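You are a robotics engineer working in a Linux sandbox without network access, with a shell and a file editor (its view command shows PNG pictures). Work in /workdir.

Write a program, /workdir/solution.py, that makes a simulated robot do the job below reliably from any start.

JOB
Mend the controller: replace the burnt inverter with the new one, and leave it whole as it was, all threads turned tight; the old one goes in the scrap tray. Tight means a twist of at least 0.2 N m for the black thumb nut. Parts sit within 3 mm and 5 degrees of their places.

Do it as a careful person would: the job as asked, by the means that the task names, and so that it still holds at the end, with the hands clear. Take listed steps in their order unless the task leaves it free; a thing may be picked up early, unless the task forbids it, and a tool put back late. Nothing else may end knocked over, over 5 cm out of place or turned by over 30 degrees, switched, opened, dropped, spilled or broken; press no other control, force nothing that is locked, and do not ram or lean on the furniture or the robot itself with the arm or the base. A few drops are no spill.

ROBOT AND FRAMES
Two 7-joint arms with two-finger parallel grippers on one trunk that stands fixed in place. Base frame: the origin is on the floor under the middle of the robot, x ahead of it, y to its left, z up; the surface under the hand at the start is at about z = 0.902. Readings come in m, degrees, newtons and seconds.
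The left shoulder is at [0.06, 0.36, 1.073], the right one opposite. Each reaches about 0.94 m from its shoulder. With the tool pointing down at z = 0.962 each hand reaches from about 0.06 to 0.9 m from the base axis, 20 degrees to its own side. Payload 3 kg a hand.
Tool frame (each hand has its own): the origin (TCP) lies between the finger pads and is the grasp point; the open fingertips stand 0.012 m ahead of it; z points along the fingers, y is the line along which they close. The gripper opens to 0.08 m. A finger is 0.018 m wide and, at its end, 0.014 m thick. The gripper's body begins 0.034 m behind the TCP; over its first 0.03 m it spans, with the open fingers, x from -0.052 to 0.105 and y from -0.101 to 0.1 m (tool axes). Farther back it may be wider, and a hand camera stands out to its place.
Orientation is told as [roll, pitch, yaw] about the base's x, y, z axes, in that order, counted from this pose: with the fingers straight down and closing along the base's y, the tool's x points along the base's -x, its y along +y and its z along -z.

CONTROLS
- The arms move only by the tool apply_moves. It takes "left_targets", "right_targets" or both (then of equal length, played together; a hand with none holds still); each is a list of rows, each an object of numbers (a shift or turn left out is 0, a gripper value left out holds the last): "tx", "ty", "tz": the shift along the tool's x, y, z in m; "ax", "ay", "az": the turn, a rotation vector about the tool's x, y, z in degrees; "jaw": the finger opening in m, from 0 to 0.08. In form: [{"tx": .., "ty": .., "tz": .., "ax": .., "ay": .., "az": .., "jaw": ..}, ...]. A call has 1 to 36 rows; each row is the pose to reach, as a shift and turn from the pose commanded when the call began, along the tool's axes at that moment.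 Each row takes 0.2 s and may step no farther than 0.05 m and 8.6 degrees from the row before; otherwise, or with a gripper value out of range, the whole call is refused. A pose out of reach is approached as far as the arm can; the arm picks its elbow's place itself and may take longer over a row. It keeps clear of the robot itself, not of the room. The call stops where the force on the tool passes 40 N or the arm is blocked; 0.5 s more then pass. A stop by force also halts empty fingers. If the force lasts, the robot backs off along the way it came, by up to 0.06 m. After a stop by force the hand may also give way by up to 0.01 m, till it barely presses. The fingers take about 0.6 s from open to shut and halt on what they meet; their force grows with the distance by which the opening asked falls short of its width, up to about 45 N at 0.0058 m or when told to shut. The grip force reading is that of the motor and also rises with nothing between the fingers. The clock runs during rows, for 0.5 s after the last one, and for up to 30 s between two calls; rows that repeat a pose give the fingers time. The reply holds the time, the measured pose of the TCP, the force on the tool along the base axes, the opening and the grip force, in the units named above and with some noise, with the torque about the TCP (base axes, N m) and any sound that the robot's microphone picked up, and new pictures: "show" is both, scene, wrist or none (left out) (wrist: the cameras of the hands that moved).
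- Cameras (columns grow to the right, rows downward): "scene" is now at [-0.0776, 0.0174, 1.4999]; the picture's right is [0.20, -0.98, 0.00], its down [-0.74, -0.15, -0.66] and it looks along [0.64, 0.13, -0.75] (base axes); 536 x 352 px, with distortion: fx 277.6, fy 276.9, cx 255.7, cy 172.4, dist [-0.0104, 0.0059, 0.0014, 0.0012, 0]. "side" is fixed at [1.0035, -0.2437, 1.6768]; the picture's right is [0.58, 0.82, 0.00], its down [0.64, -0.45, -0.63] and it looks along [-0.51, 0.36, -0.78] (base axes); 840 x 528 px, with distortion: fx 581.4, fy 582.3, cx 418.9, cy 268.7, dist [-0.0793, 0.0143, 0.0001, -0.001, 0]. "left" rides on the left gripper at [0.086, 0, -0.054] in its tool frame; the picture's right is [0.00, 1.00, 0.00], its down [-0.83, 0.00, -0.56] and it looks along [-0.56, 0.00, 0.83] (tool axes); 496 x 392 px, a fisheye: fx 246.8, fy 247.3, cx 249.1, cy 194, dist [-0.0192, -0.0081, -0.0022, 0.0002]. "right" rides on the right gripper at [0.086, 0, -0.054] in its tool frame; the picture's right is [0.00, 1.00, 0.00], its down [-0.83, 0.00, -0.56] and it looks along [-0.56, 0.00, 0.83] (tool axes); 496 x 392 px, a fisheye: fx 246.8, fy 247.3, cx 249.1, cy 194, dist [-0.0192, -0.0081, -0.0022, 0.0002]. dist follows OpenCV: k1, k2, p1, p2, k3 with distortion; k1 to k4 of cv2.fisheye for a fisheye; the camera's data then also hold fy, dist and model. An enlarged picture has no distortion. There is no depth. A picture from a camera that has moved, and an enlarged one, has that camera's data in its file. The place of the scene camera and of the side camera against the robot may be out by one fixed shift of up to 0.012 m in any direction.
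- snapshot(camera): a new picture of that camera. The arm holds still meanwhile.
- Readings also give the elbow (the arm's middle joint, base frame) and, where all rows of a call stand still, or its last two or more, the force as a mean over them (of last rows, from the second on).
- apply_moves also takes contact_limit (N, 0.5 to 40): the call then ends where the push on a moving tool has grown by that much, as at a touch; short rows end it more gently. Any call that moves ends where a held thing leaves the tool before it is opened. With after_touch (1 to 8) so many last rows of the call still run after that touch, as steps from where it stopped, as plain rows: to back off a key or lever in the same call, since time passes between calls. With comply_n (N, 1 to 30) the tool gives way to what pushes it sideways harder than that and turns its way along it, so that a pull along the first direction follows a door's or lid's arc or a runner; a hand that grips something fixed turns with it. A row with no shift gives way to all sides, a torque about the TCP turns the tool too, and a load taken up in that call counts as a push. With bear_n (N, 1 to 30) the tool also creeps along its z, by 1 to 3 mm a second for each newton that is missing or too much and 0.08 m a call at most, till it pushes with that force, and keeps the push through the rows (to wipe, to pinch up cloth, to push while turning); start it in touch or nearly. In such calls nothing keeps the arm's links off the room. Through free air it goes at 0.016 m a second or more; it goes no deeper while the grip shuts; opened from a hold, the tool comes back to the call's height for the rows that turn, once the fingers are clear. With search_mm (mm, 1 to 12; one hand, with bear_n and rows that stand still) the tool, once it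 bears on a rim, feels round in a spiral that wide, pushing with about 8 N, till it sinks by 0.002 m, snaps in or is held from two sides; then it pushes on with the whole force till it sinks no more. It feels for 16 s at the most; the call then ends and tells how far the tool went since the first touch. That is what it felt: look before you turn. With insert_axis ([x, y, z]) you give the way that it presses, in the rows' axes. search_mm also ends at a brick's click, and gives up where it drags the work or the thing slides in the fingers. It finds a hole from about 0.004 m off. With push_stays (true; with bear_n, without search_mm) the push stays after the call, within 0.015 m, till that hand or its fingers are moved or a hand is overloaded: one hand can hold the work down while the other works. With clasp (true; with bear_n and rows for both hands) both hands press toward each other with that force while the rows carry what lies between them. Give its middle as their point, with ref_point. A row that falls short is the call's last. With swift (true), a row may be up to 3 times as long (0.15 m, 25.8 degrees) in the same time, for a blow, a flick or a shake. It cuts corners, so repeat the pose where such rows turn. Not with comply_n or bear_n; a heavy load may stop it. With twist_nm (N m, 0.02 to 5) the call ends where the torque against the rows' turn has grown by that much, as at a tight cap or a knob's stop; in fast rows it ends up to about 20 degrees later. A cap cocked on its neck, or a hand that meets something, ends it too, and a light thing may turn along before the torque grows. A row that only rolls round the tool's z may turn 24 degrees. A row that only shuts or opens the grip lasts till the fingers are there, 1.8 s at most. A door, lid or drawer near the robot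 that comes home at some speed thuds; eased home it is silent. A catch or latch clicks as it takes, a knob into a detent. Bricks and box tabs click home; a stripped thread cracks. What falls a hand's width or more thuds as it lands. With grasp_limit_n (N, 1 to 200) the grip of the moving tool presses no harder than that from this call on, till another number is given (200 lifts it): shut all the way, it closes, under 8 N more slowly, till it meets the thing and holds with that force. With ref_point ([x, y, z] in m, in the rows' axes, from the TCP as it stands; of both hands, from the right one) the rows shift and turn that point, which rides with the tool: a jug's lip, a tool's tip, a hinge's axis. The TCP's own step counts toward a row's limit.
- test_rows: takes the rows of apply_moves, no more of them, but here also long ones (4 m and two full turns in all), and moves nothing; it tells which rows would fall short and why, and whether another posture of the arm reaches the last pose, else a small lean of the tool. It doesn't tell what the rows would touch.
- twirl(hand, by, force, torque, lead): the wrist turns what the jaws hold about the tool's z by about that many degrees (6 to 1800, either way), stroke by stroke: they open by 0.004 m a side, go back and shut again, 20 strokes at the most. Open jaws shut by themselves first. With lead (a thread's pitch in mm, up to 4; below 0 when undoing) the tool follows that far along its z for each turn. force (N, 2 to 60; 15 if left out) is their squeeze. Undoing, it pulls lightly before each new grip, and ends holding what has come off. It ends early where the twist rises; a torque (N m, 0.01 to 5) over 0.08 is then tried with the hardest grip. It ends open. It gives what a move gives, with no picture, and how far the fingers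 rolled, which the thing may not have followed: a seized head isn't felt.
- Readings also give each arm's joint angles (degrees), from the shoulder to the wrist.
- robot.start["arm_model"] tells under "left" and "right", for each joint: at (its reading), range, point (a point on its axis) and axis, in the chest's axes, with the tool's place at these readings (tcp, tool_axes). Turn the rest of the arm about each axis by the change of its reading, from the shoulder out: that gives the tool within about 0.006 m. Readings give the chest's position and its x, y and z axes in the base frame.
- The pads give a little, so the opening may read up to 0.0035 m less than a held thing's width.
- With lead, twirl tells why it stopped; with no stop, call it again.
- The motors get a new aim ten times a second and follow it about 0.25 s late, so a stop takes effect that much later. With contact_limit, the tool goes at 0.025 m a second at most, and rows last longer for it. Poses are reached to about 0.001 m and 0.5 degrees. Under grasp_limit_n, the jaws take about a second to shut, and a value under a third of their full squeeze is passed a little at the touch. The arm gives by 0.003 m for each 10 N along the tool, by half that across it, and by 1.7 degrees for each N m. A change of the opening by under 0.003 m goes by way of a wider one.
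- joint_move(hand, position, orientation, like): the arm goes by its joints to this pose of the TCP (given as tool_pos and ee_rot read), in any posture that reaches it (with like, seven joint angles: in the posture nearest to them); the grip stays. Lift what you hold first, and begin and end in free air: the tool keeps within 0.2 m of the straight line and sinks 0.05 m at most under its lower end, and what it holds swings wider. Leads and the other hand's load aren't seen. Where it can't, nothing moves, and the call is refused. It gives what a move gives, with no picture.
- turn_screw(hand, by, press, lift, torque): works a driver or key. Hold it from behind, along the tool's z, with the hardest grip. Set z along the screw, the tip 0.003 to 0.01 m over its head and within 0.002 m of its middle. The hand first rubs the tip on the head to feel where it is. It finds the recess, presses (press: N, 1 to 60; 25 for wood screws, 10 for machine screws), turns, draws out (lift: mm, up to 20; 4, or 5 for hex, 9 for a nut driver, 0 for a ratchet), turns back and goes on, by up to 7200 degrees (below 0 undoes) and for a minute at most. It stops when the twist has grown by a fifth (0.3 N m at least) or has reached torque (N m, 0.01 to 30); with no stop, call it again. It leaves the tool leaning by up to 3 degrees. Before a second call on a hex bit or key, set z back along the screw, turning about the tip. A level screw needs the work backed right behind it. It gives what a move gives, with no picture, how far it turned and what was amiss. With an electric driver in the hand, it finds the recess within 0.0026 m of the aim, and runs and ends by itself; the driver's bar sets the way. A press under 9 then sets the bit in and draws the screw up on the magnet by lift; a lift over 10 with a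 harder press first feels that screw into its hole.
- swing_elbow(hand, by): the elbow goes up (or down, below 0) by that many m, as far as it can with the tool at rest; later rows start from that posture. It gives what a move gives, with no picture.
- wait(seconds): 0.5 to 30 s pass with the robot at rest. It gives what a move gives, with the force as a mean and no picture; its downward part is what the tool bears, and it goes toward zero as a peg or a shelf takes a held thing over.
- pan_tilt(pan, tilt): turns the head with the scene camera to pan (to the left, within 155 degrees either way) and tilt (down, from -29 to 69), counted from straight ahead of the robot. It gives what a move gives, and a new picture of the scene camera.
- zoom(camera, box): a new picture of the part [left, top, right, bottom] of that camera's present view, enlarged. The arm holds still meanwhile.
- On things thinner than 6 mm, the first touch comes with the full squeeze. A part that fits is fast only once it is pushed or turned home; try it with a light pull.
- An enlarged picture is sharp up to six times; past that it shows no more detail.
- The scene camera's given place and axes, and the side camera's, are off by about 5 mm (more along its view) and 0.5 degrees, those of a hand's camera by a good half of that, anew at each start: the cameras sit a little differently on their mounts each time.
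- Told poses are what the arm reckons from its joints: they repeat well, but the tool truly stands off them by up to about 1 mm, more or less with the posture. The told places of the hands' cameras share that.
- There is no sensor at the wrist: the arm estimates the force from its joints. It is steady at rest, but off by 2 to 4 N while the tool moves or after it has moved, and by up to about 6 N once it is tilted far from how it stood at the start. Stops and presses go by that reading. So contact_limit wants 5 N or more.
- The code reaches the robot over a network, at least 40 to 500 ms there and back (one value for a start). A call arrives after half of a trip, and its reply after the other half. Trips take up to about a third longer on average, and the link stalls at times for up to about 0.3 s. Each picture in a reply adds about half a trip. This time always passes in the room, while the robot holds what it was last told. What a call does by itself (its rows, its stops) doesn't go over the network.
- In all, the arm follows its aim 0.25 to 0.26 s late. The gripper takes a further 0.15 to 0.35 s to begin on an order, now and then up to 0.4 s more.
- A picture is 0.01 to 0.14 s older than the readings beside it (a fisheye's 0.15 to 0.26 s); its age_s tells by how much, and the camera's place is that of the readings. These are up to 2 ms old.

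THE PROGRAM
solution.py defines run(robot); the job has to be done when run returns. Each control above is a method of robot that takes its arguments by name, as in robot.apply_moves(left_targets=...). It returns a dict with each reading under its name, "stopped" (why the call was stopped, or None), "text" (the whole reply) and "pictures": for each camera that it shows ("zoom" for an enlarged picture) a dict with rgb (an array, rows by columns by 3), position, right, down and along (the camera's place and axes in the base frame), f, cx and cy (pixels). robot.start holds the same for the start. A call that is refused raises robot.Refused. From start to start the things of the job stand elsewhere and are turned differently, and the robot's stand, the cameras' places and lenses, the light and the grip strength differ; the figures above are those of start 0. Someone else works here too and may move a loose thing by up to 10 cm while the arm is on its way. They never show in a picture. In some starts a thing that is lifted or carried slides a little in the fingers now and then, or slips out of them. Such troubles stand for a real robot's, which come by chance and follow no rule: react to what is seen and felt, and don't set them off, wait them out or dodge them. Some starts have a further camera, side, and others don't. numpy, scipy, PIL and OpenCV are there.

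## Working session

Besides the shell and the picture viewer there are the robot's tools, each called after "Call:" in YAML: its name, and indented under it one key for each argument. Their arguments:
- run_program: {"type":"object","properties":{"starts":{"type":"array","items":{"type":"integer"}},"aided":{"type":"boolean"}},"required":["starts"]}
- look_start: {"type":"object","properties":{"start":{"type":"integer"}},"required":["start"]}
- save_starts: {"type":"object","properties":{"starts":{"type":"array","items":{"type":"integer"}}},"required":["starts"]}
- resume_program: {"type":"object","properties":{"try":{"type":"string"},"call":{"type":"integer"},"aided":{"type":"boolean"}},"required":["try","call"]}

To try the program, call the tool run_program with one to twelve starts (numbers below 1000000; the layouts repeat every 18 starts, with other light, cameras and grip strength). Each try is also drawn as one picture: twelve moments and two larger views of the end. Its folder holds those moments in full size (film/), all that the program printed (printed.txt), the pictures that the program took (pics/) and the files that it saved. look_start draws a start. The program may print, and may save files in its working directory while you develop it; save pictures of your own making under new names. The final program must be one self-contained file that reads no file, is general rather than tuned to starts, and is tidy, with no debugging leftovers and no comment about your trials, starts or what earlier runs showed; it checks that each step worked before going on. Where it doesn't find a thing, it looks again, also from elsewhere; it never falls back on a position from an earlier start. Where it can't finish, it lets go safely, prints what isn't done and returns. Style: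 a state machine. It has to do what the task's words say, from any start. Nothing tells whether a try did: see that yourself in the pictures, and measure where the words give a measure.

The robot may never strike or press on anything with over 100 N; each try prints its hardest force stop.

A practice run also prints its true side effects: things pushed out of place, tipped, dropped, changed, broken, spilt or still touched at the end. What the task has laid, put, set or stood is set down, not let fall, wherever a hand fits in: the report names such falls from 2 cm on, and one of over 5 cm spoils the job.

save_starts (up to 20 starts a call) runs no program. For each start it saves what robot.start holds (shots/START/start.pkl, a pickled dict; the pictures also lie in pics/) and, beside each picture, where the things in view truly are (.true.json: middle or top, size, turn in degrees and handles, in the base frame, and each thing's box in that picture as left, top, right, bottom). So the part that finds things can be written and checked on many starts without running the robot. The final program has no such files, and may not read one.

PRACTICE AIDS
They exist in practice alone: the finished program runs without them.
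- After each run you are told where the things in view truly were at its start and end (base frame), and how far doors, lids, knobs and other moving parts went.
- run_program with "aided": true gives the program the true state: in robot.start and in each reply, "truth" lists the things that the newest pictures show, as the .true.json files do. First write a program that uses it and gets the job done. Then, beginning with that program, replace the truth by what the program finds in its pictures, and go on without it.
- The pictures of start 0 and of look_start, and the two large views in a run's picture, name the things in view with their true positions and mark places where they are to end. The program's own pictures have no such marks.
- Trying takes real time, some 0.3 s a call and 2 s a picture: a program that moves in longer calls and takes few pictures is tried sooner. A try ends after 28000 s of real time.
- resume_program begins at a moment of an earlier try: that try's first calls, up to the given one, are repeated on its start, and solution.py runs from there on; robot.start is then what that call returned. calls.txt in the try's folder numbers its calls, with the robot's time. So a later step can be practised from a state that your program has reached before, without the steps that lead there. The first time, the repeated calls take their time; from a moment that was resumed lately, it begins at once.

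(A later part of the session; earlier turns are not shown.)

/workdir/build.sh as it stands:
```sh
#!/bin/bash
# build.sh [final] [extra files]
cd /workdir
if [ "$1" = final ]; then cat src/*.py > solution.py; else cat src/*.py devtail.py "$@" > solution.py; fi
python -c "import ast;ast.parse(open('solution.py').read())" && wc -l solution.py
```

```bash
cd /workdir && cat src/e_work.py
```

```text
# ---------------------------------------------------------------- finding and moving things

Plan = collections.namedtuple("Plan", "cost arm grip goal")


def opening_for(grip):
    return min(0.08, grip.width + PLAY)


def joined(starts, ends):
    """The easiest of the end plans whose arm and grip a start plan shares, or None."""
    costs = {(plan.arm, id(plan.grip)): plan.cost for plan in starts}
    plans = [plan._replace(cost=plan.cost + costs[key]) for plan in ends if (key := (plan.arm, id(plan.grip))) in costs]
    return min(plans, key=lambda plan: plan.cost, default=None)


class Planner:
    """Chooses the arm and the grip with which one thing gets from pose to pose."""

    def __init__(self, bench, thing, choices):
        self.bench, self.thing, self.choices, self.checked = bench, thing, list(choices), {}

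    def strain(self, arm, grip, frame):
        tool = frame @ grip.frame
        hang = tool[2, 3] - frame[2, 3] + self.thing.kind.hang(frame)
        return arm.strain(tool, hang) + 2 * self.bench.failures_near(tool)

    def has_room(self, grip, frame):
        key = (id(grip), frame.tobytes())
        if key not in self.checked:
            self.checked[key] = self.bench.leaves_room(frame @ grip.frame, opening_for(grip), [self.thing])
        return self.checked[key]

    def holds(self, frame):
        """The ways to hold the thing at a pose, the easiest first."""
        plans = [Plan(grip.cost + self.strain(arm, grip, frame), arm, grip, frame) for arm, grip in self.choices]
        return sorted((plan for plan in plans if plan.cost < np.inf and self.has_room(plan.grip, frame)),
                      key=lambda plan: plan.cost)

    def carry(self, holds, goals):
        """The easiest of the holds that also works at one of the goals, or None."""
        plans = [Plan(cost + self.strain(arm, grip, goal) + angle_between(start, goal) / 300, arm, grip, goal)
                 for cost, arm, grip, start in holds for goal in goals]
        plans = sorted((plan for plan in plans if plan.cost < np.inf), key=lambda plan: plan.cost)
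        return next((plan for plan in plans if self.has_room(plan.grip, plan.goal)), None)

    def detour(self, holds, goals):
        """A plan that sets the thing down on the shortest way to a grip that suits a goal, or None."""
        kind, near = self.thing.kind, np.array([0.6, self.thing.at[1] / 2, 0])
        last_holds = [plan for goal in goals[:4] for plan in self.holds(goal)]
        for rests, regrips in ((kind.rests[:1], 1), (kind.rests, 3)):
            places = self.bench.free_places(self.thing, rests, {plan.arm for plan in holds}, near, spacing=0.06)
            stops, onward = [self.holds(stop) for poses in itertools.islice(places, 6) for stop in poses], last_holds
            for _ in range(regrips):
                onward = [plan._replace(cost=plan.cost + way_on.cost) for stop in stops
                          if (way_on := joined(stop, onward)) for plan in stop]
                if plan := joined(holds, onward):
                    return plan
        return self.aside(holds, kind.rests, near)

    def aside(self, holds, rests, near, shun=()):
        """A plan that sets the thing down on a bare spot, or None."""
        holds = [plan for plan in holds if any((rest @ plan.grip.frame)[2, 2] < -0.45 for rest in rests)][:24]
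        places = self.bench.free_places(self.thing, rests, {plan.arm for plan in holds}, near, shun)
        return next(filter(None, (self.carry(holds, poses) for poses in places)), None) if holds else None


class Worker:
    """Looks for things, takes them and sets them down."""

    LOOKOUTS = [((0.76, 0.21, 0.30), -125, 15), ((0.56, 0.26, 0.32), -80, 10),      # for the left hand
                ((0.70, 0.17, 0.22), -90, 5), ((0.58, 0.20, 0.22), -10, 25), ((0.80, 0.20, 0.22), -170, 30)]

    def __init__(self, robot, things):
        link = Link(robot)
        self.arms = [Arm(link, "left"), Arm(link, "right")]
        self.bench = Bench(things)
        self.lettering = None

    def other(self, arm):
        return self.arms[arm is self.arms[0]]

    def handiest(self, at):
        return min(self.arms, key=lambda arm: length(at - arm.shoulder))

    def survey(self, needed, also=()):
        """Charts the bench from above, and finds the things anew, from more places if need be."""
        views, missing = [], [*needed, *also]
        for lookouts in (self.LOOKOUTS[:2], self.LOOKOUTS[2:]):
            if set(missing) & set(needed):
                views += [self.look_down(arm, *lookout) for lookout in lookouts for arm in self.arms]
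                missing = [thing for thing in missing if not self.confirm(thing)]
                self.bench.chart(views)
                missing = [thing for thing in missing if not self.find(thing, views)]
                for arm in self.arms:
                    arm.park()
        self.bench.chart(views)

    def look_down(self, arm, at, yaw, lean):
        if arm.width < 0.075:
            arm.jaws(0.08)
        arm.travel(tool_pose(np.multiply(at, (1, arm.side, 1)) + UP * Bench.HEIGHT, arm.side * yaw, lean))
        arm.calibrate()
        view = arm.snapshot()
        arm.mat = view.mat = self.bench.mat_colour(view)
        return view

    def confirm(self, thing):
        """Looks whether a thing is where it was last known, or back on its seat."""
        thing.forget()
        may_be_home = thing.seat is not None and thing.carrier.known
        for guess in thing.last_poses + ([thing.home] if may_be_home else []):
            if self.refit(thing, guess, self.inspect(thing, guess[:3, 3]), 5):
                return True
        return False

    def find(self, thing, views):
        """Looks for a thing all over the bench. Its ends look alike, so the lesser turn is assumed."""
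        best, most = None, DOUBTFUL
        for spot in self.bench.sightings(thing, views, 8):
            close = self.inspect(thing, thing.resting(np.eye(4), spot, 0)[:3, 3])
            for rest in thing.kind.rests:
                guesses = [thing.resting(rest, spot, yaw) for yaw in range(0, 180, 20)]
                frame, alike = self.fit(thing, guesses, close, 8)
                if alike > most:
                    best, most = frame, alike
            if most > PLAIN:
                break
        if best is not None:
            last, *_ = *thing.last_poses, best
            thing.pose = min(best, best @ HALF_TURN, key=functools.partial(angle_between, last))
        return best is not None

    def inspect(self, thing, centre):
        """Close views of a spot where a thing may be; none if no arm gets there."""
        arm = self.handiest(centre)
        tool = arm.viewpoint(centre, thing.kind.radius)
        if arm.strain(tool) == np.inf:
            return []
        self.other(arm).park()
        return self.close_views(arm, tool, centre, thing.kind.radius + 25 * MM, [thing])

    def fit(self, thing, guesses, views, doubt):
        """The thing's best pose within some mm of a guess, and its likeness. A loose part may lean."""
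        kind = thing.kind
        swing = np.degrees(MM / kind.radius)
        frame, alike = best_fit(kind, guesses, views, (doubt, doubt, 2, 0, 0, min(12, doubt * swing)))
        while kind.grips and not thing.seated:
            leans = [(0, 0)]
            if 0.1 < alike < 0.35:
                leans += [*disc(16 * swing, sides=6), *disc(32 * swing, sides=8)]
            tilted, more_alike = best_fit(kind, [nudged(frame, (0, 0, 0, *lean, 0)) for lean in leans], views,
                                          (3, 3, 5, 3 * swing, 3 * swing, 2 * swing))
            if more_alike <= 1.25 * alike:
                break
            frame, alike = tilted, more_alike
        sunk = max(0.0, Bench.HEIGHT - 1.5 * MM + kind.hang(frame) - frame[2, 3])
        return shifted(frame, UP * sunk), alike * (1 - sunk / (7 * MM)) * self.bench.admits(thing, frame)

    def refit(self, thing, guess, views, doubt):
        """Takes the thing's pose from the views and gives its likeness, or 0 if it is not near the guess."""
        frame, alike = self.fit(thing, around(guess, 2.5 * doubt * MM), views, doubt)
        if alike < thing.kind.likeness:
            return 0.0
        thing.pose = frame
        return alike

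    def close_views(self, arm, tool, centre, radius, but):
        """Views of a ball from two places; the hand ends above the given pose."""
        hover = arm.raised(tool, arm.hang(tool) + 10 * MM)
        other = self.other(arm)
        asides = [shifted(hover, level((0, 0, 0), way)[:3, :3] @ (0.07, 0, 0.02)) for way in range(0, 360, 30)]
        asides.sort(key=lambda aside: length(((aside @ arm.mount)[:3, 3] - centre)[:2]))
        asides = (aside for aside in asides
                  if arm.strain(aside) < np.inf and arm.gap_to(other, aside) > Arm.GAP + 0.02
                  and self.bench.leaves_room(aside, arm.width, beside=other.solids(other.pose)))
        views = []
        for stop in (*itertools.islice(asides, 1), hover):
            arm.travel(stop)
            views += arm.zoom(centre, radius, self.bench.solids(but))
        return views

    def locate(self, arm, thing, tool):
        """Measures a thing's pose closely, twice if in doubt; the hand ends above the given pose."""
        for _ in range(2):
            views = self.close_views(arm, tool, thing.at, thing.kind.radius + 10 * MM, [thing])
            alike = self.refit(thing, thing.pose, views, 3)
            if not alike:
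                raise Trouble(f"the {thing.name} is not where it was")
            if alike > PLAIN:
                break
        if thing.kind is MODULE and not thing.seated and thing.pose[2, 2] > 0.7:
            if not reads_same_way(label_patch(views[0], thing.pose), self.lettering):
                thing.pose = thing.pose @ HALF_TURN
        return views

    def reach_round(self, arm, tool, opening):
        """Brings the open fingers from above to a grasp pose."""
        if abs(arm.width - opening) > 3 * MM:
            arm.jaws(opening)
        before = tool @ pose((0, 0, -20 * MM))
        arm.travel(before)
        arm.lower(before, tool)
        arm.settle(tool)

    def grasp(self, arm, thing, grip):
        tool = thing.pose @ grip.frame
        try:
            self.reach_round(arm, tool, opening_for(grip))
            arm.seize(thing, grip)
        except Trouble:
            self.bench.failed_grasps.append(tool)
            raise

    def plan_take(self, thing, arms, goals, shun):
        """A plan for one of these arms, and whether it leads straight to a goal."""
        planner = Planner(self.bench, thing, itertools.product(self.arms, thing.kind.grips))
        holds = [plan for plan in planner.holds(thing.pose) if plan.arm in arms]
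        plan = planner.carry(holds, goals) if goals else planner.aside(holds, thing.kind.rests[:1], thing.at, shun)
        return (plan, True) if plan else (planner.detour(holds, goals) if holds else None, False)

    def take(self, thing, goals=(), shun=()):
        """Grips a thing in a way that suits one of the goals, or a bare spot; gives the arm and the goal.

        Where no grip suits both ends, the thing is set down and gripped anew on the way.
        """
        for _ in range(8):
            plan, _ = self.plan_take(thing, self.arms, goals, shun)
            if not plan:
                self.make_room(thing)
                continue
            arm = plan.arm
            self.other(arm).park()
            self.locate(arm, thing, thing.pose @ plan.grip.frame)
            plan, direct = self.plan_take(thing, [arm], goals, shun)
            if plan:
                self.grasp(arm, thing, plan.grip)
                if direct:
                    return arm, plan.goal
                self.set_down(arm, plan.goal)
        raise Trouble(f"the {thing.name} cannot be gripped as it must be")

    def make_room(self, thing):
        """The chart makes clutter taller than it is, so a hand that finds no room may feel its way lower."""
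        near = length((self.bench.clutter - thing.at)[:, :2]) < 0.15
        self.bench.clutter[near, 2] -= 6 * MM

    def set_down(self, arm, goal):
        arm.travel(goal @ inverse(arm.load_pose))
        arm.measure_load(arm.load.kind.likeness)
        tool = goal @ inverse(arm.load_pose)
        arm.lower(shifted(tool, UP * 7 * MM))
        arm.move(shifted(tool, -UP * 4 * MM), step=MM, touch=5)
        arm.let_go()

    def put_aside(self, arm, shun=()):
        """Sets the load down on a bare spot, upright if the grip allows."""
        thing, frame = arm.load, arm.pose @ arm.load_pose
        holds = [Plan(0, arm, Grip(inverse(arm.load_pose), arm.width, 0), frame)]
        planner = Planner(self.bench, thing, [])
        near = frame[:3, 3] + 0.15 * (arm.shoulder - frame[:3, 3])
        plan = (planner.aside(holds, thing.kind.rests[:1], near, shun)
                or planner.aside(holds, thing.kind.rests, near, shun))
        if not plan:
            raise Trouble(f"there is no room to set the {thing.name} down")
        self.set_down(arm, plan.goal)
        self.locate(arm, thing, arm.pose)
```

```bash
cd /workdir && cat src/f_job.py
```

```text
# ---------------------------------------------------------------- the job

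class Job(Worker):
    """The state machine. A state does what is still to do of its step, and names the next state."""

    PITCH = 1.25 * MM
    STROKE = 240           # a multiple of the 30 degrees between a nut's corners, which the pads' grooves take
    THREAD = 9 * MM        # a nut that has risen this far is free
    NUT_OPENING, STUD_OPENING = 0.036, 0.028
    LIGHT_GRIP = 14        # lets a nut follow its thread between the pads
    TIGHT, TIGHT_ENOUGH = 0.5, 0.3         # N m; well over what is asked, as the reading is coarse
    PLUG_PUSH = 24
    TRIES = 5

    def __init__(self, robot):
        self.base = Thing("controller", BASE)
        self.cover = Thing("cover", COVER, self.base, pose(UP * 51 * MM))
        self.nuts = [Thing("thumb nut", NUT, self.base, pose(np.array([end * STUD_X, 0, 85]) * MM))
                     for end in (1, -1)]
        self.burnt = Thing("burnt inverter", BURNT, self.base)
        self.sound = Thing("sound inverter", MODULE, self.base)
        self.spare = Thing("new inverter", MODULE, self.base)
        self.tray, self.holder = Thing("scrap tray", TRAY), Thing("spares holder", HOLDER)
        super().__init__(robot, [self.base, self.cover, *self.nuts, self.burnt, self.sound, self.spare,
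                                 self.tray, self.holder])
        self.first_pose, self.drawn_by, self.scrapped = None, np.zeros(3), False
        self.states = {"find the things": self.find_things,
                       "bring the controller within reach": self.draw_near,
                       "take the nuts off": self.remove_nuts,
                       "take the cover off": self.remove_cover,
                       "pull the burnt inverter": self.pull_burnt,
                       "put the burnt inverter in the scrap tray": self.scrap_burnt,
                       "plug the new inverter in": self.fit_spare,
                       "put the cover on": self.fit_cover,
                       "do the nuts up tight": self.fit_nuts,
                       "put the controller back": self.put_back}

    def run(self):
        """Steps through the states. After trouble it looks again and repeats the state."""
        pending, failures = list(self.states), 0
        while pending and failures < self.TRIES:
            try:
                if failures:
                    self.clear_hands()
                    self.look_round()
                self.states[pending[0]]()
                pending, failures = pending[1:], 0
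            except Trouble as trouble:
                print(f"{pending[0]}: {trouble}")
                failures += 1
        with contextlib.suppress(Trouble):
            self.clear_hands()
        print("Not done: " + "; ".join(pending) if pending else "The controller is mended.")

    def clear_hands(self):
        for arm in sorted(self.arms, key=lambda arm: arm.load is not None):
            if arm.load:
                with contextlib.suppress(Trouble):
                    self.put_aside(arm)
            if arm.load:
                arm.move(shifted(arm.pose, UP * (Bench.HEIGHT - arm.pose[2, 3])), step=4 * MM, touch=6)
            if apart(arm.pose, arm.parking) > 0.01:
                arm.let_go()
                arm.park()

    def look_round(self):
        needed = [self.cover] + [self.base] * (not self.cover.seated)
        needed += [part for part in (self.spare, *self.nuts) if not part.seated]
        scrap = [self.tray] + [self.burnt] * (self.burnt.seat is not None and not self.burnt.seated)
        if self.scrapped:
            self.survey(needed, also=[self.tray, self.holder])
        else:
            self.survey(needed + scrap, also=[self.holder])

    def work_spots(self):
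        """Where the hands will need room."""
        return [self.spare.at, *place(self.base.pose, [(0.1, 0, 0), (-0.1, 0, 0)])]

    def lay_aside(self, thing):
        """Sees to it that a thing lies on the bench; the cover also has to be clear of the controller."""
        high = thing.at[2] - thing.kind.hang(thing.pose) > Bench.HEIGHT + 20 * MM
        near = BASE.distance(self.base.pose, place(thing.pose, thing.kind.skin)).min() < 5 * MM
        if high or (near and thing is self.cover):
            arm, goal = self.take(thing, shun=self.work_spots())
            self.set_down(arm, goal)
            self.locate(arm, thing, arm.pose)

    def is_home(self, thing, aside, above, turned):
        turn = min(angle_between(thing.pose @ flip, thing.home) for flip in (np.eye(4), HALF_TURN))
        return apart(thing.pose, thing.home) < aside and thing.at[2] - thing.home[2, 3] < above and turn < turned

    def in_socket(self, module):
        return self.is_home(module, 8 * MM, 10 * MM, 15)

    def sits_right(self, part):
        return self.is_home(part, 3 * MM, *((1.6 * MM, 2) if part is self.cover else (3 * MM, 5)))

    # the states

    def find_things(self):
        if not self.base.known:
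            self.look_round()
        self.first_pose, *_ = [thing.pose for thing in (self.base, self.spare, self.tray)]

    def draw_near(self):
        if not self.in_reach(self.base.pose, 6 * MM):
            goal = next((goal for goal in self.controller_places() if self.in_reach(goal, 12 * MM)), None)
            if goal is None:
                raise Trouble("the controller is out of reach")
            self.shift_controller(goal)

    def remove_nuts(self):
        for nut in self.nuts:
            if self.on_stud(nut):
                self.put_aside(self.unscrew(nut), self.work_spots())
        for nut in self.nuts:
            self.lay_aside(nut)

    def remove_cover(self):
        self.lay_aside(self.cover)

    def pull_burnt(self):
        if self.burnt.seat is None:
            self.tell_modules()
        if not self.in_socket(self.burnt):
            return
        self.burnt.seated = True
        plan = self.plan_pull(self.bench, self.burnt)
        if not plan:
            raise Trouble("the two hands find no room at the controller")
        puller, grip, hold = plan
        helper = self.other(puller)
        puller.park()
        self.locate(helper, self.base, self.base.pose @ hold)
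        self.reach_round(helper, self.base.pose @ hold, self.STUD_OPENING)
        unloaded = helper.force()
        helper.jaws(0)
        if not 3 * MM < helper.width < 11 * MM:
            raise Trouble("the fingers did not close on the stud")
        pressed = helper.press(22, unloaded)
        away = 0.07 * (unit(self.burnt.at - helper.pose[:3, 3]) + unit(puller.shoulder - self.burnt.at))
        puller.travel(shifted(self.burnt.pose @ grip.frame, away))
        self.locate(puller, self.base, self.burnt.pose @ grip.frame)
        self.grasp(puller, self.burnt, grip)
        puller.move(shifted(puller.pose, UP * 18 * MM), step=1.5 * MM)
        helper.ease_off(pressed)
        helper.jaws(self.STUD_OPENING)
        helper.move(helper.pose @ pose((0, 0, -0.06)))
        helper.park()

    def scrap_burnt(self):
        if not any(arm.load for arm in self.arms) and self.in_tray(self.burnt):
            self.scrapped = True
            return
        arm = next((arm for arm in self.arms if arm.load), None) or self.take(self.burnt, self.tray_places())[0]
        if not self.plan_scrap(arm):
            self.put_aside(arm, shun=self.spare.at)
            arm = self.take(self.burnt, self.tray_places())[0]
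        self.locate(arm, self.tray, self.plan_scrap(arm, must=True).goal @ inverse(arm.load_pose))
        self.set_down(arm, self.plan_scrap(arm, must=True).goal)
        self.locate(arm, self.tray, arm.pose)
        self.locate(arm, self.burnt, arm.pose)
        self.scrapped = self.in_tray(self.burnt)
        if not self.scrapped:
            raise Trouble("the burnt inverter is not in the tray")

    def fit_spare(self):
        if self.in_socket(self.spare):
            arm, _ = self.take(self.spare, [self.spare.pose])
            arm.move(shifted(arm.pose, -UP * 18 * MM), step=1.5 * MM, touch=self.PLUG_PUSH)
        else:
            arm, _ = self.take(self.spare, [self.spare.home])
            self.plug_in(arm)
        arm.let_go()
        self.check_home(arm, self.spare)

    def fit_cover(self):
        if not self.sits_right(self.cover):
            arm, _ = self.take(self.cover, [self.cover.home])
            self.locate(arm, self.base, self.cover.home @ inverse(arm.load_pose))
            self.slip_on(arm, self.cover.home, above=25 * MM, within=7 * MM)
            arm.let_go(jostle=True)
            self.check_home(arm, self.cover)
        self.cover.seated = True

    def fit_nuts(self):
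        for nut in self.nuts:
            if not self.on_stud(nut):
                self.start_nut(nut)
            if not nut.seated:
                self.screw_down(nut)

    def put_back(self):
        if length(self.drawn_by) > 0.03 or angle_between(self.base.pose, self.first_pose) > 20:
            self.shift_controller(pose(self.base.at - self.drawn_by, turn_of(self.first_pose)))

    # the controller as a whole

    def in_reach(self, frame, margin):
        """Whether the arms could do their work with the controller there, or a little farther off."""
        base = Thing("controller", BASE)
        base.pose = shifted(frame, (margin, 0, 0))
        modules = [Thing("inverter", BURNT, base, seat) for seat in SOCKETS]
        studs = place(base.pose, np.array([(STUD_X, 0, 125), (-STUD_X, 0, 125)]) * MM)
        return (all(self.handiest(stud).stretch(tool_pose(stud, 0)) < Arm.STRETCH for stud in studs)
                and all(self.plan_pull(Bench([base, *modules]), module) for module in modules))

    def controller_places(self):
        """Yields free places for the controller, the nearest first."""
        aboard = [self.base] + [thing for thing in self.bench.things if thing.seated]
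        aboard += [nut for nut in self.nuts if nut.known and self.on_stud(nut)]
        points = np.vstack([self.bench.clutter] + [place(frame, kind.skin) for kind, frame in self.bench.solids(aboard)])
        for span, way in itertools.product(np.arange(10, 101, 5) * MM, both_ways(*range(0, 181, 30))):
            goal = shifted(self.base.pose, -span * level((0, 0, 0), way)[:3, 0])
            on_bench = self.bench.look_up(self.bench.top, place(goal, 1.2 * BASE.corners)).all()
            if on_bench and BASE.distance(goal, points).min() > 8 * MM:
                yield goal

    def can_grip(self, thing, frame):
        """Whether a hand could get at a thing with the controller at a pose."""
        actual, self.base.pose = self.base.pose, frame
        holds = Planner(self.bench, thing, itertools.product(self.arms, thing.kind.grips)).holds(thing.pose)
        self.base.pose = actual
        return bool(holds)

    def make_room(self, thing):
        """Shifts the controller away from a thing, if that lets a hand get at it."""
        for goal in self.controller_places():
            short_of_it = shifted(goal, 8 * MM * unit(self.base.at - goal[:3, 3]))
            if self.can_grip(thing, short_of_it) and self.can_grip(thing, goal) and self.in_reach(goal, 6 * MM):
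                self.shift_controller(goal)
                return
        super().make_room(thing)

    def shift_controller(self, goal):
        """Eases the controller along the bench by its cover or, while it is open, by a stud."""
        handle, target = (self.cover, goal @ self.cover.seat) if self.cover.seated else (self.base, goal)
        plans = [Plan(arm.stretch(handle.pose @ grip.frame) + grip.cost / 50, arm, grip, target)
                 for arm, grip in itertools.product(self.arms, handle.kind.grips)
                 if abs(arm.roll(target @ grip.frame)) < 120
                 and self.bench.leaves_room(handle.pose @ grip.frame, opening_for(grip))]
        if not plans:
            raise Trouble("no hand finds room at the controller")
        _, arm, grip, _ = min(plans, key=lambda plan: plan.cost)
        self.other(arm).park()
        self.locate(arm, handle, handle.pose @ grip.frame)
        self.reach_round(arm, handle.pose @ grip.frame, opening_for(grip))
        arm.jaws(0)
        tool = target @ grip.frame
        tool[2, 3] = arm.pose[2, 3]
        arm.move(shifted(arm.pose, UP * 2 * MM), shifted(tool, UP * 2 * MM), tool, step=3 * MM)
        arm.let_go()
        self.drawn_by += goal[:3, 3] - self.base.at
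        for nut in self.nuts:
            if not nut.seated and nut.known and self.on_stud(nut):
                nut.pose = goal @ inverse(self.base.pose) @ nut.pose
        self.base.pose = goal
        self.locate(arm, handle, tool)

    def check_home(self, arm, part):
        """Measures a part and the controller in the same views."""
        part.pose = part.home
        views = self.close_views(arm, arm.pose, part.at, part.kind.radius + 30 * MM, [part, self.base])
        if self.refit(part, part.home, views, 3):
            for view in views:
                view.blockers.append((part.kind, part.pose))
            self.refit(self.base, self.base.pose, views, 2)
            if self.sits_right(part):
                part.seated = True
                return
        raise Trouble(f"the {part.name} does not sit in its place")

    def slip_on(self, arm, goal, above, within, push=6):
        """Lowers the load from just above its goal till it is nearly there, trying round about if need be."""
        arm.travel(goal @ inverse(arm.load_pose))
        if not arm.measure_load(arm.load.kind.likeness):
            raise Trouble(f"the {arm.load.name} is not seen in the fingers as it should be")
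        arm.travel(goal @ inverse(arm.load_pose))
        arm.lower(shifted(goal, UP * above) @ inverse(arm.load_pose))
        for offset in ((0, 0), *disc(3.2, sides=6)):
            arm.measure_load(0.4)       # down here a stud may be in the way
            tool = goal @ pose(np.append(offset, 0) * MM) @ inverse(arm.load_pose)
            arm.settle(shifted(tool, UP * above), 0.3 * MM)
            if arm.push_down(tool, within, push):
                return
            arm.move(shifted(tool, UP * above))
        raise Trouble(f"the {arm.load.name} does not go into its place")

    # the inverters

    def tell_modules(self):
        """Sees which inverter is the burnt one, and which way the sound one's label reads."""
        arm = self.handiest(self.base.at)
        self.other(arm).park()
        tools = [self.base.pose @ tool_pose(UP * 0.14, yaw, lean) for yaw in (90, -90) for lean in (0, 15, 30)]
        views = self.locate(arm, self.base, min(tools, key=arm.strain))
        scorch = [likeness(BURNT, self.base.pose @ seat, 1, views) for seat in SOCKETS]
        if abs(scorch[0] - scorch[1]) < 0.2:
            raise Trouble("it is not clear which inverter is burnt")
        self.burnt.seat, self.sound.seat = SOCKETS if scorch[0] > scorch[1] else SOCKETS[::-1]
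        self.spare.seat = self.burnt.seat
        self.burnt.seated = self.sound.seated = True
        self.lettering = label_patch(views[0], self.sound.pose)

    def plan_pull(self, bench, module):
        """The arm and grip for an inverter, and the other hand's hold on a stud, well apart; or None."""
        base = module.carrier.pose
        pulls = Planner(bench, module, itertools.product(self.arms, module.kind.grips)).holds(module.pose)
        holds = [tool_pose(np.array([end * STUD_X, 0, STUD_TOP - 11]) * MM, yaw, lean)
                 for end in (1, -1) for yaw in range(0, 360, 15) for lean in (-50, -40, -30, 30, 40, 50)]
        options = []
        for helper in self.arms:
            easy = [(helper.strain(base @ hold), hold) for hold in holds]
            easy = [(strain, hold, helper.skeleton(base @ hold)) for strain, hold in easy if strain < np.inf]
            for pull in (pull for pull in pulls if pull.arm is not helper):
                tool = module.pose @ pull.grip.frame
                bones = np.vstack([pull.arm.skeleton(stop) for stop in (tool, pull.arm.raised(tool))])
                gaps = [(distance.cdist(bones, others).min(), strain, hold) for strain, hold, others in easy]
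                options += [(pull.cost + strain / 2 - 30 * gap, pull, hold) for gap, strain, hold in gaps if gap > Arm.GAP]
        for _, pull, hold in sorted(options, key=lambda option: option[0]):
            beside = [(hand_shape(55), shifted(module.pose @ pull.grip.frame, UP * rise)) for rise in (0, 0.03, 0.06)]
            if bench.leaves_room(base @ hold, self.STUD_OPENING, beside=beside):
                return pull.arm, pull.grip, hold
        return None

    def tray_places(self):
        floor = [place(self.tray.pose, np.array([x, 0, -13]) * MM) for x in (0, 20, -20)]
        return [BURNT.resting(BURNT.rests[0], spot, yaw) for spot in floor for yaw in range(0, 360, 30)]

    def plan_scrap(self, arm, must=False):
        holds = [Plan(0, arm, Grip(inverse(arm.load_pose), arm.width, 0), arm.pose @ arm.load_pose)]
        plan = Planner(self.bench, self.burnt, []).carry(holds, self.tray_places())
        if must and not plan:
            raise Trouble("the scrap tray is out of reach")
        return plan

    def in_tray(self, thing):
        return (abs(place(inverse(self.tray.pose), thing.at)) < np.array([58, 48, 18]) * MM).all()

    def plug_in(self, arm):
        socket = self.spare.home
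        views = self.close_views(arm, socket @ inverse(arm.load_pose), socket[:3, 3] - UP * 12 * MM, 0.06, [self.base])
        if not self.refit(self.base, self.base.pose, views, 3):
            raise Trouble("the controller is not where it was")
        self.slip_on(arm, self.spare.home, above=14 * MM, within=4.5 * MM, push=self.PLUG_PUSH)

    # the thumb nuts

    def on_stud(self, nut):
        height = nut.at[2] - nut.home[2, 3]
        return apart(nut.pose, nut.home) < 10 * MM and -8 * MM < height < 12 * MM and nut.pose[2, 2] > 0.9

    def nut_tool(self, arm, nut, way):
        """The upright grasp on two corners of a nut from which a stroke in this way begins."""
        yaw = arm.middle_yaw(nut.at) - way * self.STROKE / 2
        height = max(0.0, nut.home[2, 3] - nut.at[2]) + 8 * MM
        return tool_pose(nut.at + UP * height, yaw + wrap(heading(nut.pose[:, 0]) - yaw, 30))

    def locate_nut(self, arm, nut, tool):
        """Measures the cover and a nut on its stud in the same views."""
        views = self.close_views(arm, tool, nut.at, 40 * MM, [self.base, self.cover, nut])
        offset = inverse(self.cover.pose) @ nut.pose
        if not (self.refit(self.cover, self.cover.pose, views, 3)
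                and self.refit(nut, self.cover.pose @ offset, views, 2) and self.on_stud(nut)):
            raise Trouble("the nut is not where it was")

    def reach_nut(self, nut, way):
        arm = self.handiest(nut.at)
        self.other(arm).park()
        nut.unseat()
        self.locate_nut(arm, nut, self.nut_tool(arm, nut, way))
        self.reach_round(arm, self.nut_tool(arm, nut, way), self.NUT_OPENING + 5 * MM)
        return arm

    def stroke(self, arm, back, turn, rise, grip):
        """Opens, rolls back, grips, and turns; angles count anticlockwise from above."""
        rows = [row(STILL, jaw=self.NUT_OPENING)] * bool(back)
        rows += [row((0, 0, 0, 0, 0, -yaw)) for yaw in rolls(0, back)]
        rows += [row((0, 0, 0, 0, 0, -back), jaw=0.0)]
        rows += [row((0, 0, -rise * (yaw - back) / turn, 0, 0, -yaw)) for yaw in rolls(back, back + turn)]
        arm.play(rows, grasp_limit_n=grip)
        if abs(arm.width - 24.5 * MM) > 3 * MM:
            raise Trouble("the fingers did not close on the nut")

    def grip_hard(self, arm):
        """Grips a nut hard and presses on it, so that the controller does not turn along."""
        unloaded = arm.force()
        self.stroke(arm, 0, 0, 0, FULL_GRIP)
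        return arm.press(18, unloaded)

    def unscrew(self, nut):
        """Ends with the nut in the hand, above its stud."""
        arm = self.reach_nut(nut, 1)
        lead = self.PITCH * self.STROKE / 360
        pressed = self.grip_hard(arm)
        arm.play([row((0, 0, 0, 0, 0, -yaw)) for yaw in range(6, 91, 6)])
        arm.ease_off(pressed)
        self.stroke(arm, -90, self.STROKE, lead, self.LIGHT_GRIP)
        to_go = self.THREAD - max(0.0, nut.at[2] - nut.home[2, 3] - 1.5 * MM)
        for strokes, rise in ((int(to_go / lead), lead), (2, 0), (2, 0)):
            for _ in range(strokes):
                self.stroke(arm, -self.STROKE, self.STROKE, rise, self.LIGHT_GRIP)
            if self.comes_free(arm, nut):
                arm.seize(nut, NUT.grips[0])
                arm.rise()
                return arm
        raise Trouble("the nut does not come off its stud")

    def cover_in_sight(self, arm, nut):
        """Where the cover seems to be, from the hand that holds a nut; it may have turned about that."""
        blockers = self.bench.solids(but=[self.cover, self.base, nut]) + [(NUT, arm.pose @ inverse(NUT.grips[0].frame))]
        views = arm.zoom((nut.at + self.cover.at) / 2, 0.07, blockers)
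        turned = [level(nut.at, yaw) @ shifted(self.cover.pose, -nut.at) for yaw in (-18, -12, -6, 6)]
        return best_fit(COVER, around(self.cover.pose, 7 * MM) + turned, views, (3, 3, 0, 0, 0, 3))[0]

    def comes_free(self, arm, nut):
        """Lifts a nut a little; if the cover is felt or seen to follow, lowers it again."""
        arm.jaws(0)
        start, before = arm.pose, self.cover_in_sight(arm, nut)
        held_fast = arm.move(shifted(start, UP * 8 * MM), step=MM, touch=6)
        if not held_fast and apart(before, self.cover_in_sight(arm, nut)) < 2 * MM:
            return True
        arm.move(start, step=2 * MM, touch=8)
        return False

    def start_nut(self, nut):
        """Slips a nut over its stud's tip, down to the thread."""
        arm, goal = self.take(nut, [nut.home @ level((0, 0, 0), yaw) for yaw in CORNERS])
        tip = shifted(nut.home, UP * 11 * MM)
        views = self.close_views(arm, shifted(goal, UP * 0.045) @ inverse(arm.load_pose), tip[:3, 3], 35 * MM,
                                 [self.base, self.cover])
        if not self.refit(self.cover, self.cover.pose, views, 2):
            raise Trouble("the controller is not where it was")
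        tip, match = fit_edges(STUD, shifted(nut.home, UP * 11 * MM), views, (0.6, 0.6, 0.4, 0, 0, 0))
        goal[:3, 3] = tip[:3, 3] - UP * 4 * MM
        self.slip_on(arm, goal, above=15 * MM, within=5 * MM, push=5)
        arm.let_go()

    def screw_down(self, nut):
        """Runs a nut down lightly to just over the cover, and then turns it tight."""
        arm = self.reach_nut(nut, -1)
        loose_turn = 360 * (nut.at[2] - nut.home[2, 3] - 0.9 * MM) / self.PITCH
        back = 0
        while loose_turn > 30:
            turn = min(self.STROKE, loose_turn)
            self.stroke(arm, back, -turn, -self.PITCH * turn / 360, self.LIGHT_GRIP)
            back, loose_turn = turn, loose_turn - turn
        tight = any(self.tighten(arm, nut, back) for back in (back, *[self.STROKE] * 3))
        arm.let_go()
        nut.pose = nut.home
        self.locate_nut(arm, nut, arm.pose)
        if not tight or nut.at[2] - nut.home[2, 3] > 1.5 * MM:
            raise Trouble("the nut is not tight on the cover")
        nut.seated = True

    def tighten(self, arm, nut, back):
        """One stroke in small steps with the hardest grip; tells whether the nut came tight in it.

        The lower twist has to do once the nut's corners wedge the pads apart, or the cover turns along.
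        """
        arm.play([row(STILL, jaw=self.NUT_OPENING)] + [row((0, 0, 0, 0, 0, -yaw)) for yaw in rolls(0, back)])
        untwisted = arm.twist()
        pressed = self.grip_hard(arm)
        cover, narrowest, step = self.cover_in_sight(arm, nut), arm.width, self.STROKE / 36
        twists, tight = [0.0, 0.0], False
        while not tight and len(twists) < 38:
            arm.play([row((0, 0, self.PITCH * step / 360, 0, 0, step))])
            twists.append(arm.read("moment")[2] - untwisted)
            twist, narrowest = (twists[-2] + max(twists[-3], twists[-1])) / 2, min(narrowest, arm.width)
            tight = twist > self.TIGHT or twist > self.TIGHT_ENOUGH and (
                arm.width > narrowest + 0.6 * MM or angle_between(cover, self.cover_in_sight(arm, nut)) > 2.5)
        arm.ease_off(pressed)
        return tight


def run(robot):
    Job(robot).run()
```

```bash
cd /workdir && cat devtail.py && cat inj.py && cat t10.py && cat mock.py && ./build.sh
```

```text
# ======== dev only
import builtins, pickle, time, traceback
_f = open('log.txt', 'w'); _J = {}; _FITS = []
np.set_printoptions(precision=2, suppress=True, linewidth=200)
def log(*a): builtins.print('%6.1f' % _J['link'].readings['time_s'] if 'link' in _J else '', *a, file=_f, flush=True)
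def print(*a): log('##', *a); builtins.print(*a)
def _ps(F):
    if F is None: return 'None'
    t, y = tilt_and_yaw(F); return '(%.1f %.1f %.1f y%.1f t%.1f)' % (*F[:3, 3] * 1000, y, length(t))
def _ts(F): return _ps(F @ FINGERS_DOWN)
_KN = {id(v): k for k, v in list(globals().items()) if isinstance(v, Kind)}
_TN = dict(NUT='black thumb nut', COVER='blue controller cover', MODULE='inverter', BURNT='burnt inverter', TRAY='scrap tray', HOLDER='spares holder', BASE='motor controller base')
def _truth(kind, F):
    ts = [t for t in _J['link'].readings.get('truth') or [] if t['name'] == _TN.get(_KN[id(kind)])]
    if not ts or F is None: return ''
    c = F[:3, 3] + (UP * .048 if kind is BASE else 0); t = min(ts, key=lambda t: length(c - t['centre']))
    return 'err %s yaw %s tilt %s' % ((c - t['centre']) * 1000, t['yaw'], t['tilt'])
def _wrap(cls, name, after):
    f = getattr(cls, name) if cls else globals()[name]
    def g(*a, **k):
        r = f(*a, **k); after(r, *a, **k); return r
    if cls: setattr(cls, name, g)
    else: globals()[name] = g
_wrap(Link, '__init__', lambda r, s, robot: _J.update(link=s))
def _call(r, s, c, **k):
    for l in r['text'].splitlines():
        if l.startswith('heard') or 'short' in l: log('   >>', l[:160])
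    if c == 'swing_elbow': log('  elbow', k['hand'], r[k['hand'] + '_elbow'], r[k['hand'] + '_joint angles'])
    if r.get('stopped'): log('   stop:', r['stopped'][:90])
_wrap(Link, 'call', _call)
def _vi(r, s, picture, *a, **k): s.pic = {k: v for k, v in picture.items() if k != 'rgb'}
_wrap(View, '__init__', _vi)
def _bf(r, kind, guesses, views, spread):
    vs = []
    for v in views:
        if not hasattr(v, 'jpg'): v.jpg = cv2.imencode('.jpg', np.uint8(v.rgb), [cv2.IMWRITE_JPEG_QUALITY, 97, cv2.IMWRITE_JPEG_SAMPLING_FACTOR, cv2.IMWRITE_JPEG_SAMPLING_FACTOR_444])[1]
        vs.append((v.pic, v.jpg, v.frame, [(_KN.get(id(s)) or round(2 * abs(s.prisms[7].corners[:, 1]).min() * 1000), f) for s, f in v.blockers], v.mat))
    log('   fit#%d' % len(_FITS), _KN[id(kind)], 'n%d v%d' % (len(guesses), len(views)), _ps(r[0]), 'like %.2f' % r[1], _truth(kind, r[0]) if r[0][2, 3] > .5 else '')
    _FITS.append(dict(kind=_KN[id(kind)], guesses=guesses, views=vs, spread=spread, result=r, truth=_J['link'].readings.get('truth')))
_wrap(None, 'best_fit', _bf)
def _st(a): return '%s %s q%s w%.1f F%s' % (a.name[0], _ts(a.pose), a.read('joint angles').round().astype(int), a.width * 1000, a.read('wrist_force'))
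for _n in ('travel', 'lower', 'seize', 'let_go', 'press'): _wrap(Arm, _n, lambda r, a, *x, _n=_n, **k: log(' ', _n, _st(a)))
_wrap(Arm, 'settle', lambda r, a, g, *x: log('  settle', (a.pose - g)[:3, 3] * 1000, '%.1f' % angle_between(a.pose, g)))
_wrap(Arm, 'move', lambda r, a, *g, **k: k.get('touch') and k['touch'] != 7 and log('  touch', r, _st(a), 'dz %.1f' % ((a.pose - g[-1])[2, 3] * 1000)))
_wrap(Arm, 'calibrate', lambda r, a: log('  calib', a.name, '%.2f' % a.mount_match, (a.mount - a.lens.frame)[:3, 3] * 1000))
_wrap(Arm, 'measure_load', lambda r, a, *x: log('  load', r, a.load_pose[:3, 3] * 1000, _ps(a.pose @ a.load_pose), _truth(a.load.kind, a.pose @ a.load_pose)))
_wrap(Arm, 'twist', lambda r, a: _J.setdefault('T', []).append('T%.2f' % r))
_wrap(Job, 'comes_free', lambda r, j, a, *x: log('  free', r))
_wrap(Arm, 'lift_elbow', lambda r, a: a.link.readings['text'].startswith('x') and log(''))
def _pl(r, a, rows, **k):
    if len(rows) == 1 and rows[0]['az'] > 1:
        ts = [t for t in a.link.readings.get('truth') or [] if t['name'] == 'black thumb nut']; b = [t['yaw'] for t in a.link.readings.get('truth') or [] if 'cover' in t['name']]
        _J.setdefault('T', []).append('%.1f/%d/%.2f/%s/%s' % (a.width * 1000, a.read('wrist_force')[2], a.read('moment')[2], ts and int(min(ts, key=lambda t: length(a.pose[:3, 3] - t['centre']))['yaw']), b and int(b[0])))
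_wrap(Arm, 'play', _pl)
_wrap(Job, 'tighten', lambda r, j, a, *x: log('  tighten', r, len(_J['T']), _J['T'][0], *_J.pop('T')[-9 if r else -2:]))
_wrap(Job, 'stroke', lambda r, j, a, *x: log('  stroke', _st(a)))
_wrap(None, 'likeness', lambda r, k, f, m, v: m == 1 and log('  scorch %.2f' % r))
_wrap(None, 'reads_same_way', lambda r, *a: log('  label same', r))
def run(robot):
    t = time.process_time(); job = Job(robot)
    for k, f in list(job.states.items()):
        def g(k=k, f=f): pickle.dump((job.bench.bare, job.bench.top, job.bench.clutter, [(t.seated, t.loose_pose, t.seat) for t in job.bench.things]), open('bench%d.pkl' % list(job.states).index(k), 'ab')); log('STATE', k, 'cpu %.0f' % (time.process_time() - t)); f()
        job.states[k] = g
    try:
        if 'prepare' in globals(): prepare(job)
        job.run()
    except Exception: print(traceback.format_exc()[-900:])
    log('END cpu %.0f' % (time.process_time() - t))
    pickle.dump(_FITS, open('fits.pkl', 'wb'))
def prepare(job):
    rng = np.random.default_rng(int(job.arms[0].lens.rgb.sum()) % 100000); done = set(); S = {}
    def sz(r, a, thing, grip):
        key = (id(thing), job.spare.seated); S.clear()
        if key not in done and rng.random() < .5: S.update(arm=a, n=int(rng.integers(16 if thing is job.burnt else 4, 55)))
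        done.add(key)
    _wrap(Arm, 'seize', sz)
    play = Arm.play
    def pl(a, rows, **k):
        if S.get('arm') is a and a.load:
            if S['n'] < len(rows):
                n = S['n']; S.clear()
                if n: play(a, rows[:n], **k)
                log('## INJECT', a.load.name, _ps(a.pose @ a.load_pose))
                a.link.call('apply_moves', **{a.name + '_targets': [row(STILL, jaw=min(.08, a.width + .012))] * 3})
                return play(a, [row(STILL, jaw=0.0)])
            S['n'] -= len(rows)
        return play(a, rows, **k)
    Arm.play = pl
from t12 import *
cv2.setNumThreads(1)
import t8
def one(a):
    s,w,r=a; t8.rng=np.random.default_rng(s*10+r)
    J=restore(f'021_start{s}',6 if w=='m' else 8); t=J.spare if w=='m' else J.nuts[0]; drop(J,t,r,.13)
    g=(lambda:[t.home]) if w=='m' else lambda:[t.home@level((0,0,0),y) for y in CORNERS]
    return '%s %s %s'%(a,(place(inverse(J.base.pose),t.at)*1000)[:2].round(),chain2(J,t,g))
jobs=[(s,w,r) for s in (4,6,8,10) for w,r in (('n',1),('n',5))]
with Pool(2) as p:
    for l in p.imap(one,jobs): print(l,flush=True)
from fv import *
import json
class R:
    def __init__(s,i): s.start=pickle.load(open(f'/workdir/shots/{i}/start.pkl','rb'))
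def truth(i):
    T={}
    for f in glob.glob(f'/workdir/shots/{i}/**/*.true.json',recursive=True):
        d=json.load(open(f)); d=d if isinstance(d,list) else d.get('things',d)
        for t in d: T[t['name']]=t
    return T
def restore(run,k):
    J=Job(R(int(run.split('start')[1])%18)); B=J.bench
    B.bare,B.top,B.clutter,ts=pickle.load(open(f'/workdir/runs/{run}/bench{k}.pkl','rb'))
    for t,s in zip(B.things,ts): t.seated,t.loose_pose,t.seat=s
    return J
def chartim(B):
    H=np.zeros(B.top.shape); np.maximum.at(H.ravel(),B.look_up(np.arange(H.size).reshape(H.shape),B.clutter),B.clutter[:,2]-.902)
    return cv2.resize(np.uint8(np.dstack([np.where(H>0,60+H*2200,0),B.bare*120,B.top*80+(B.relief()[...,2]-.902)*1700]))[::-1,::-1],None,fx=2,fy=2,interpolation=0)
1787 solution.py
```

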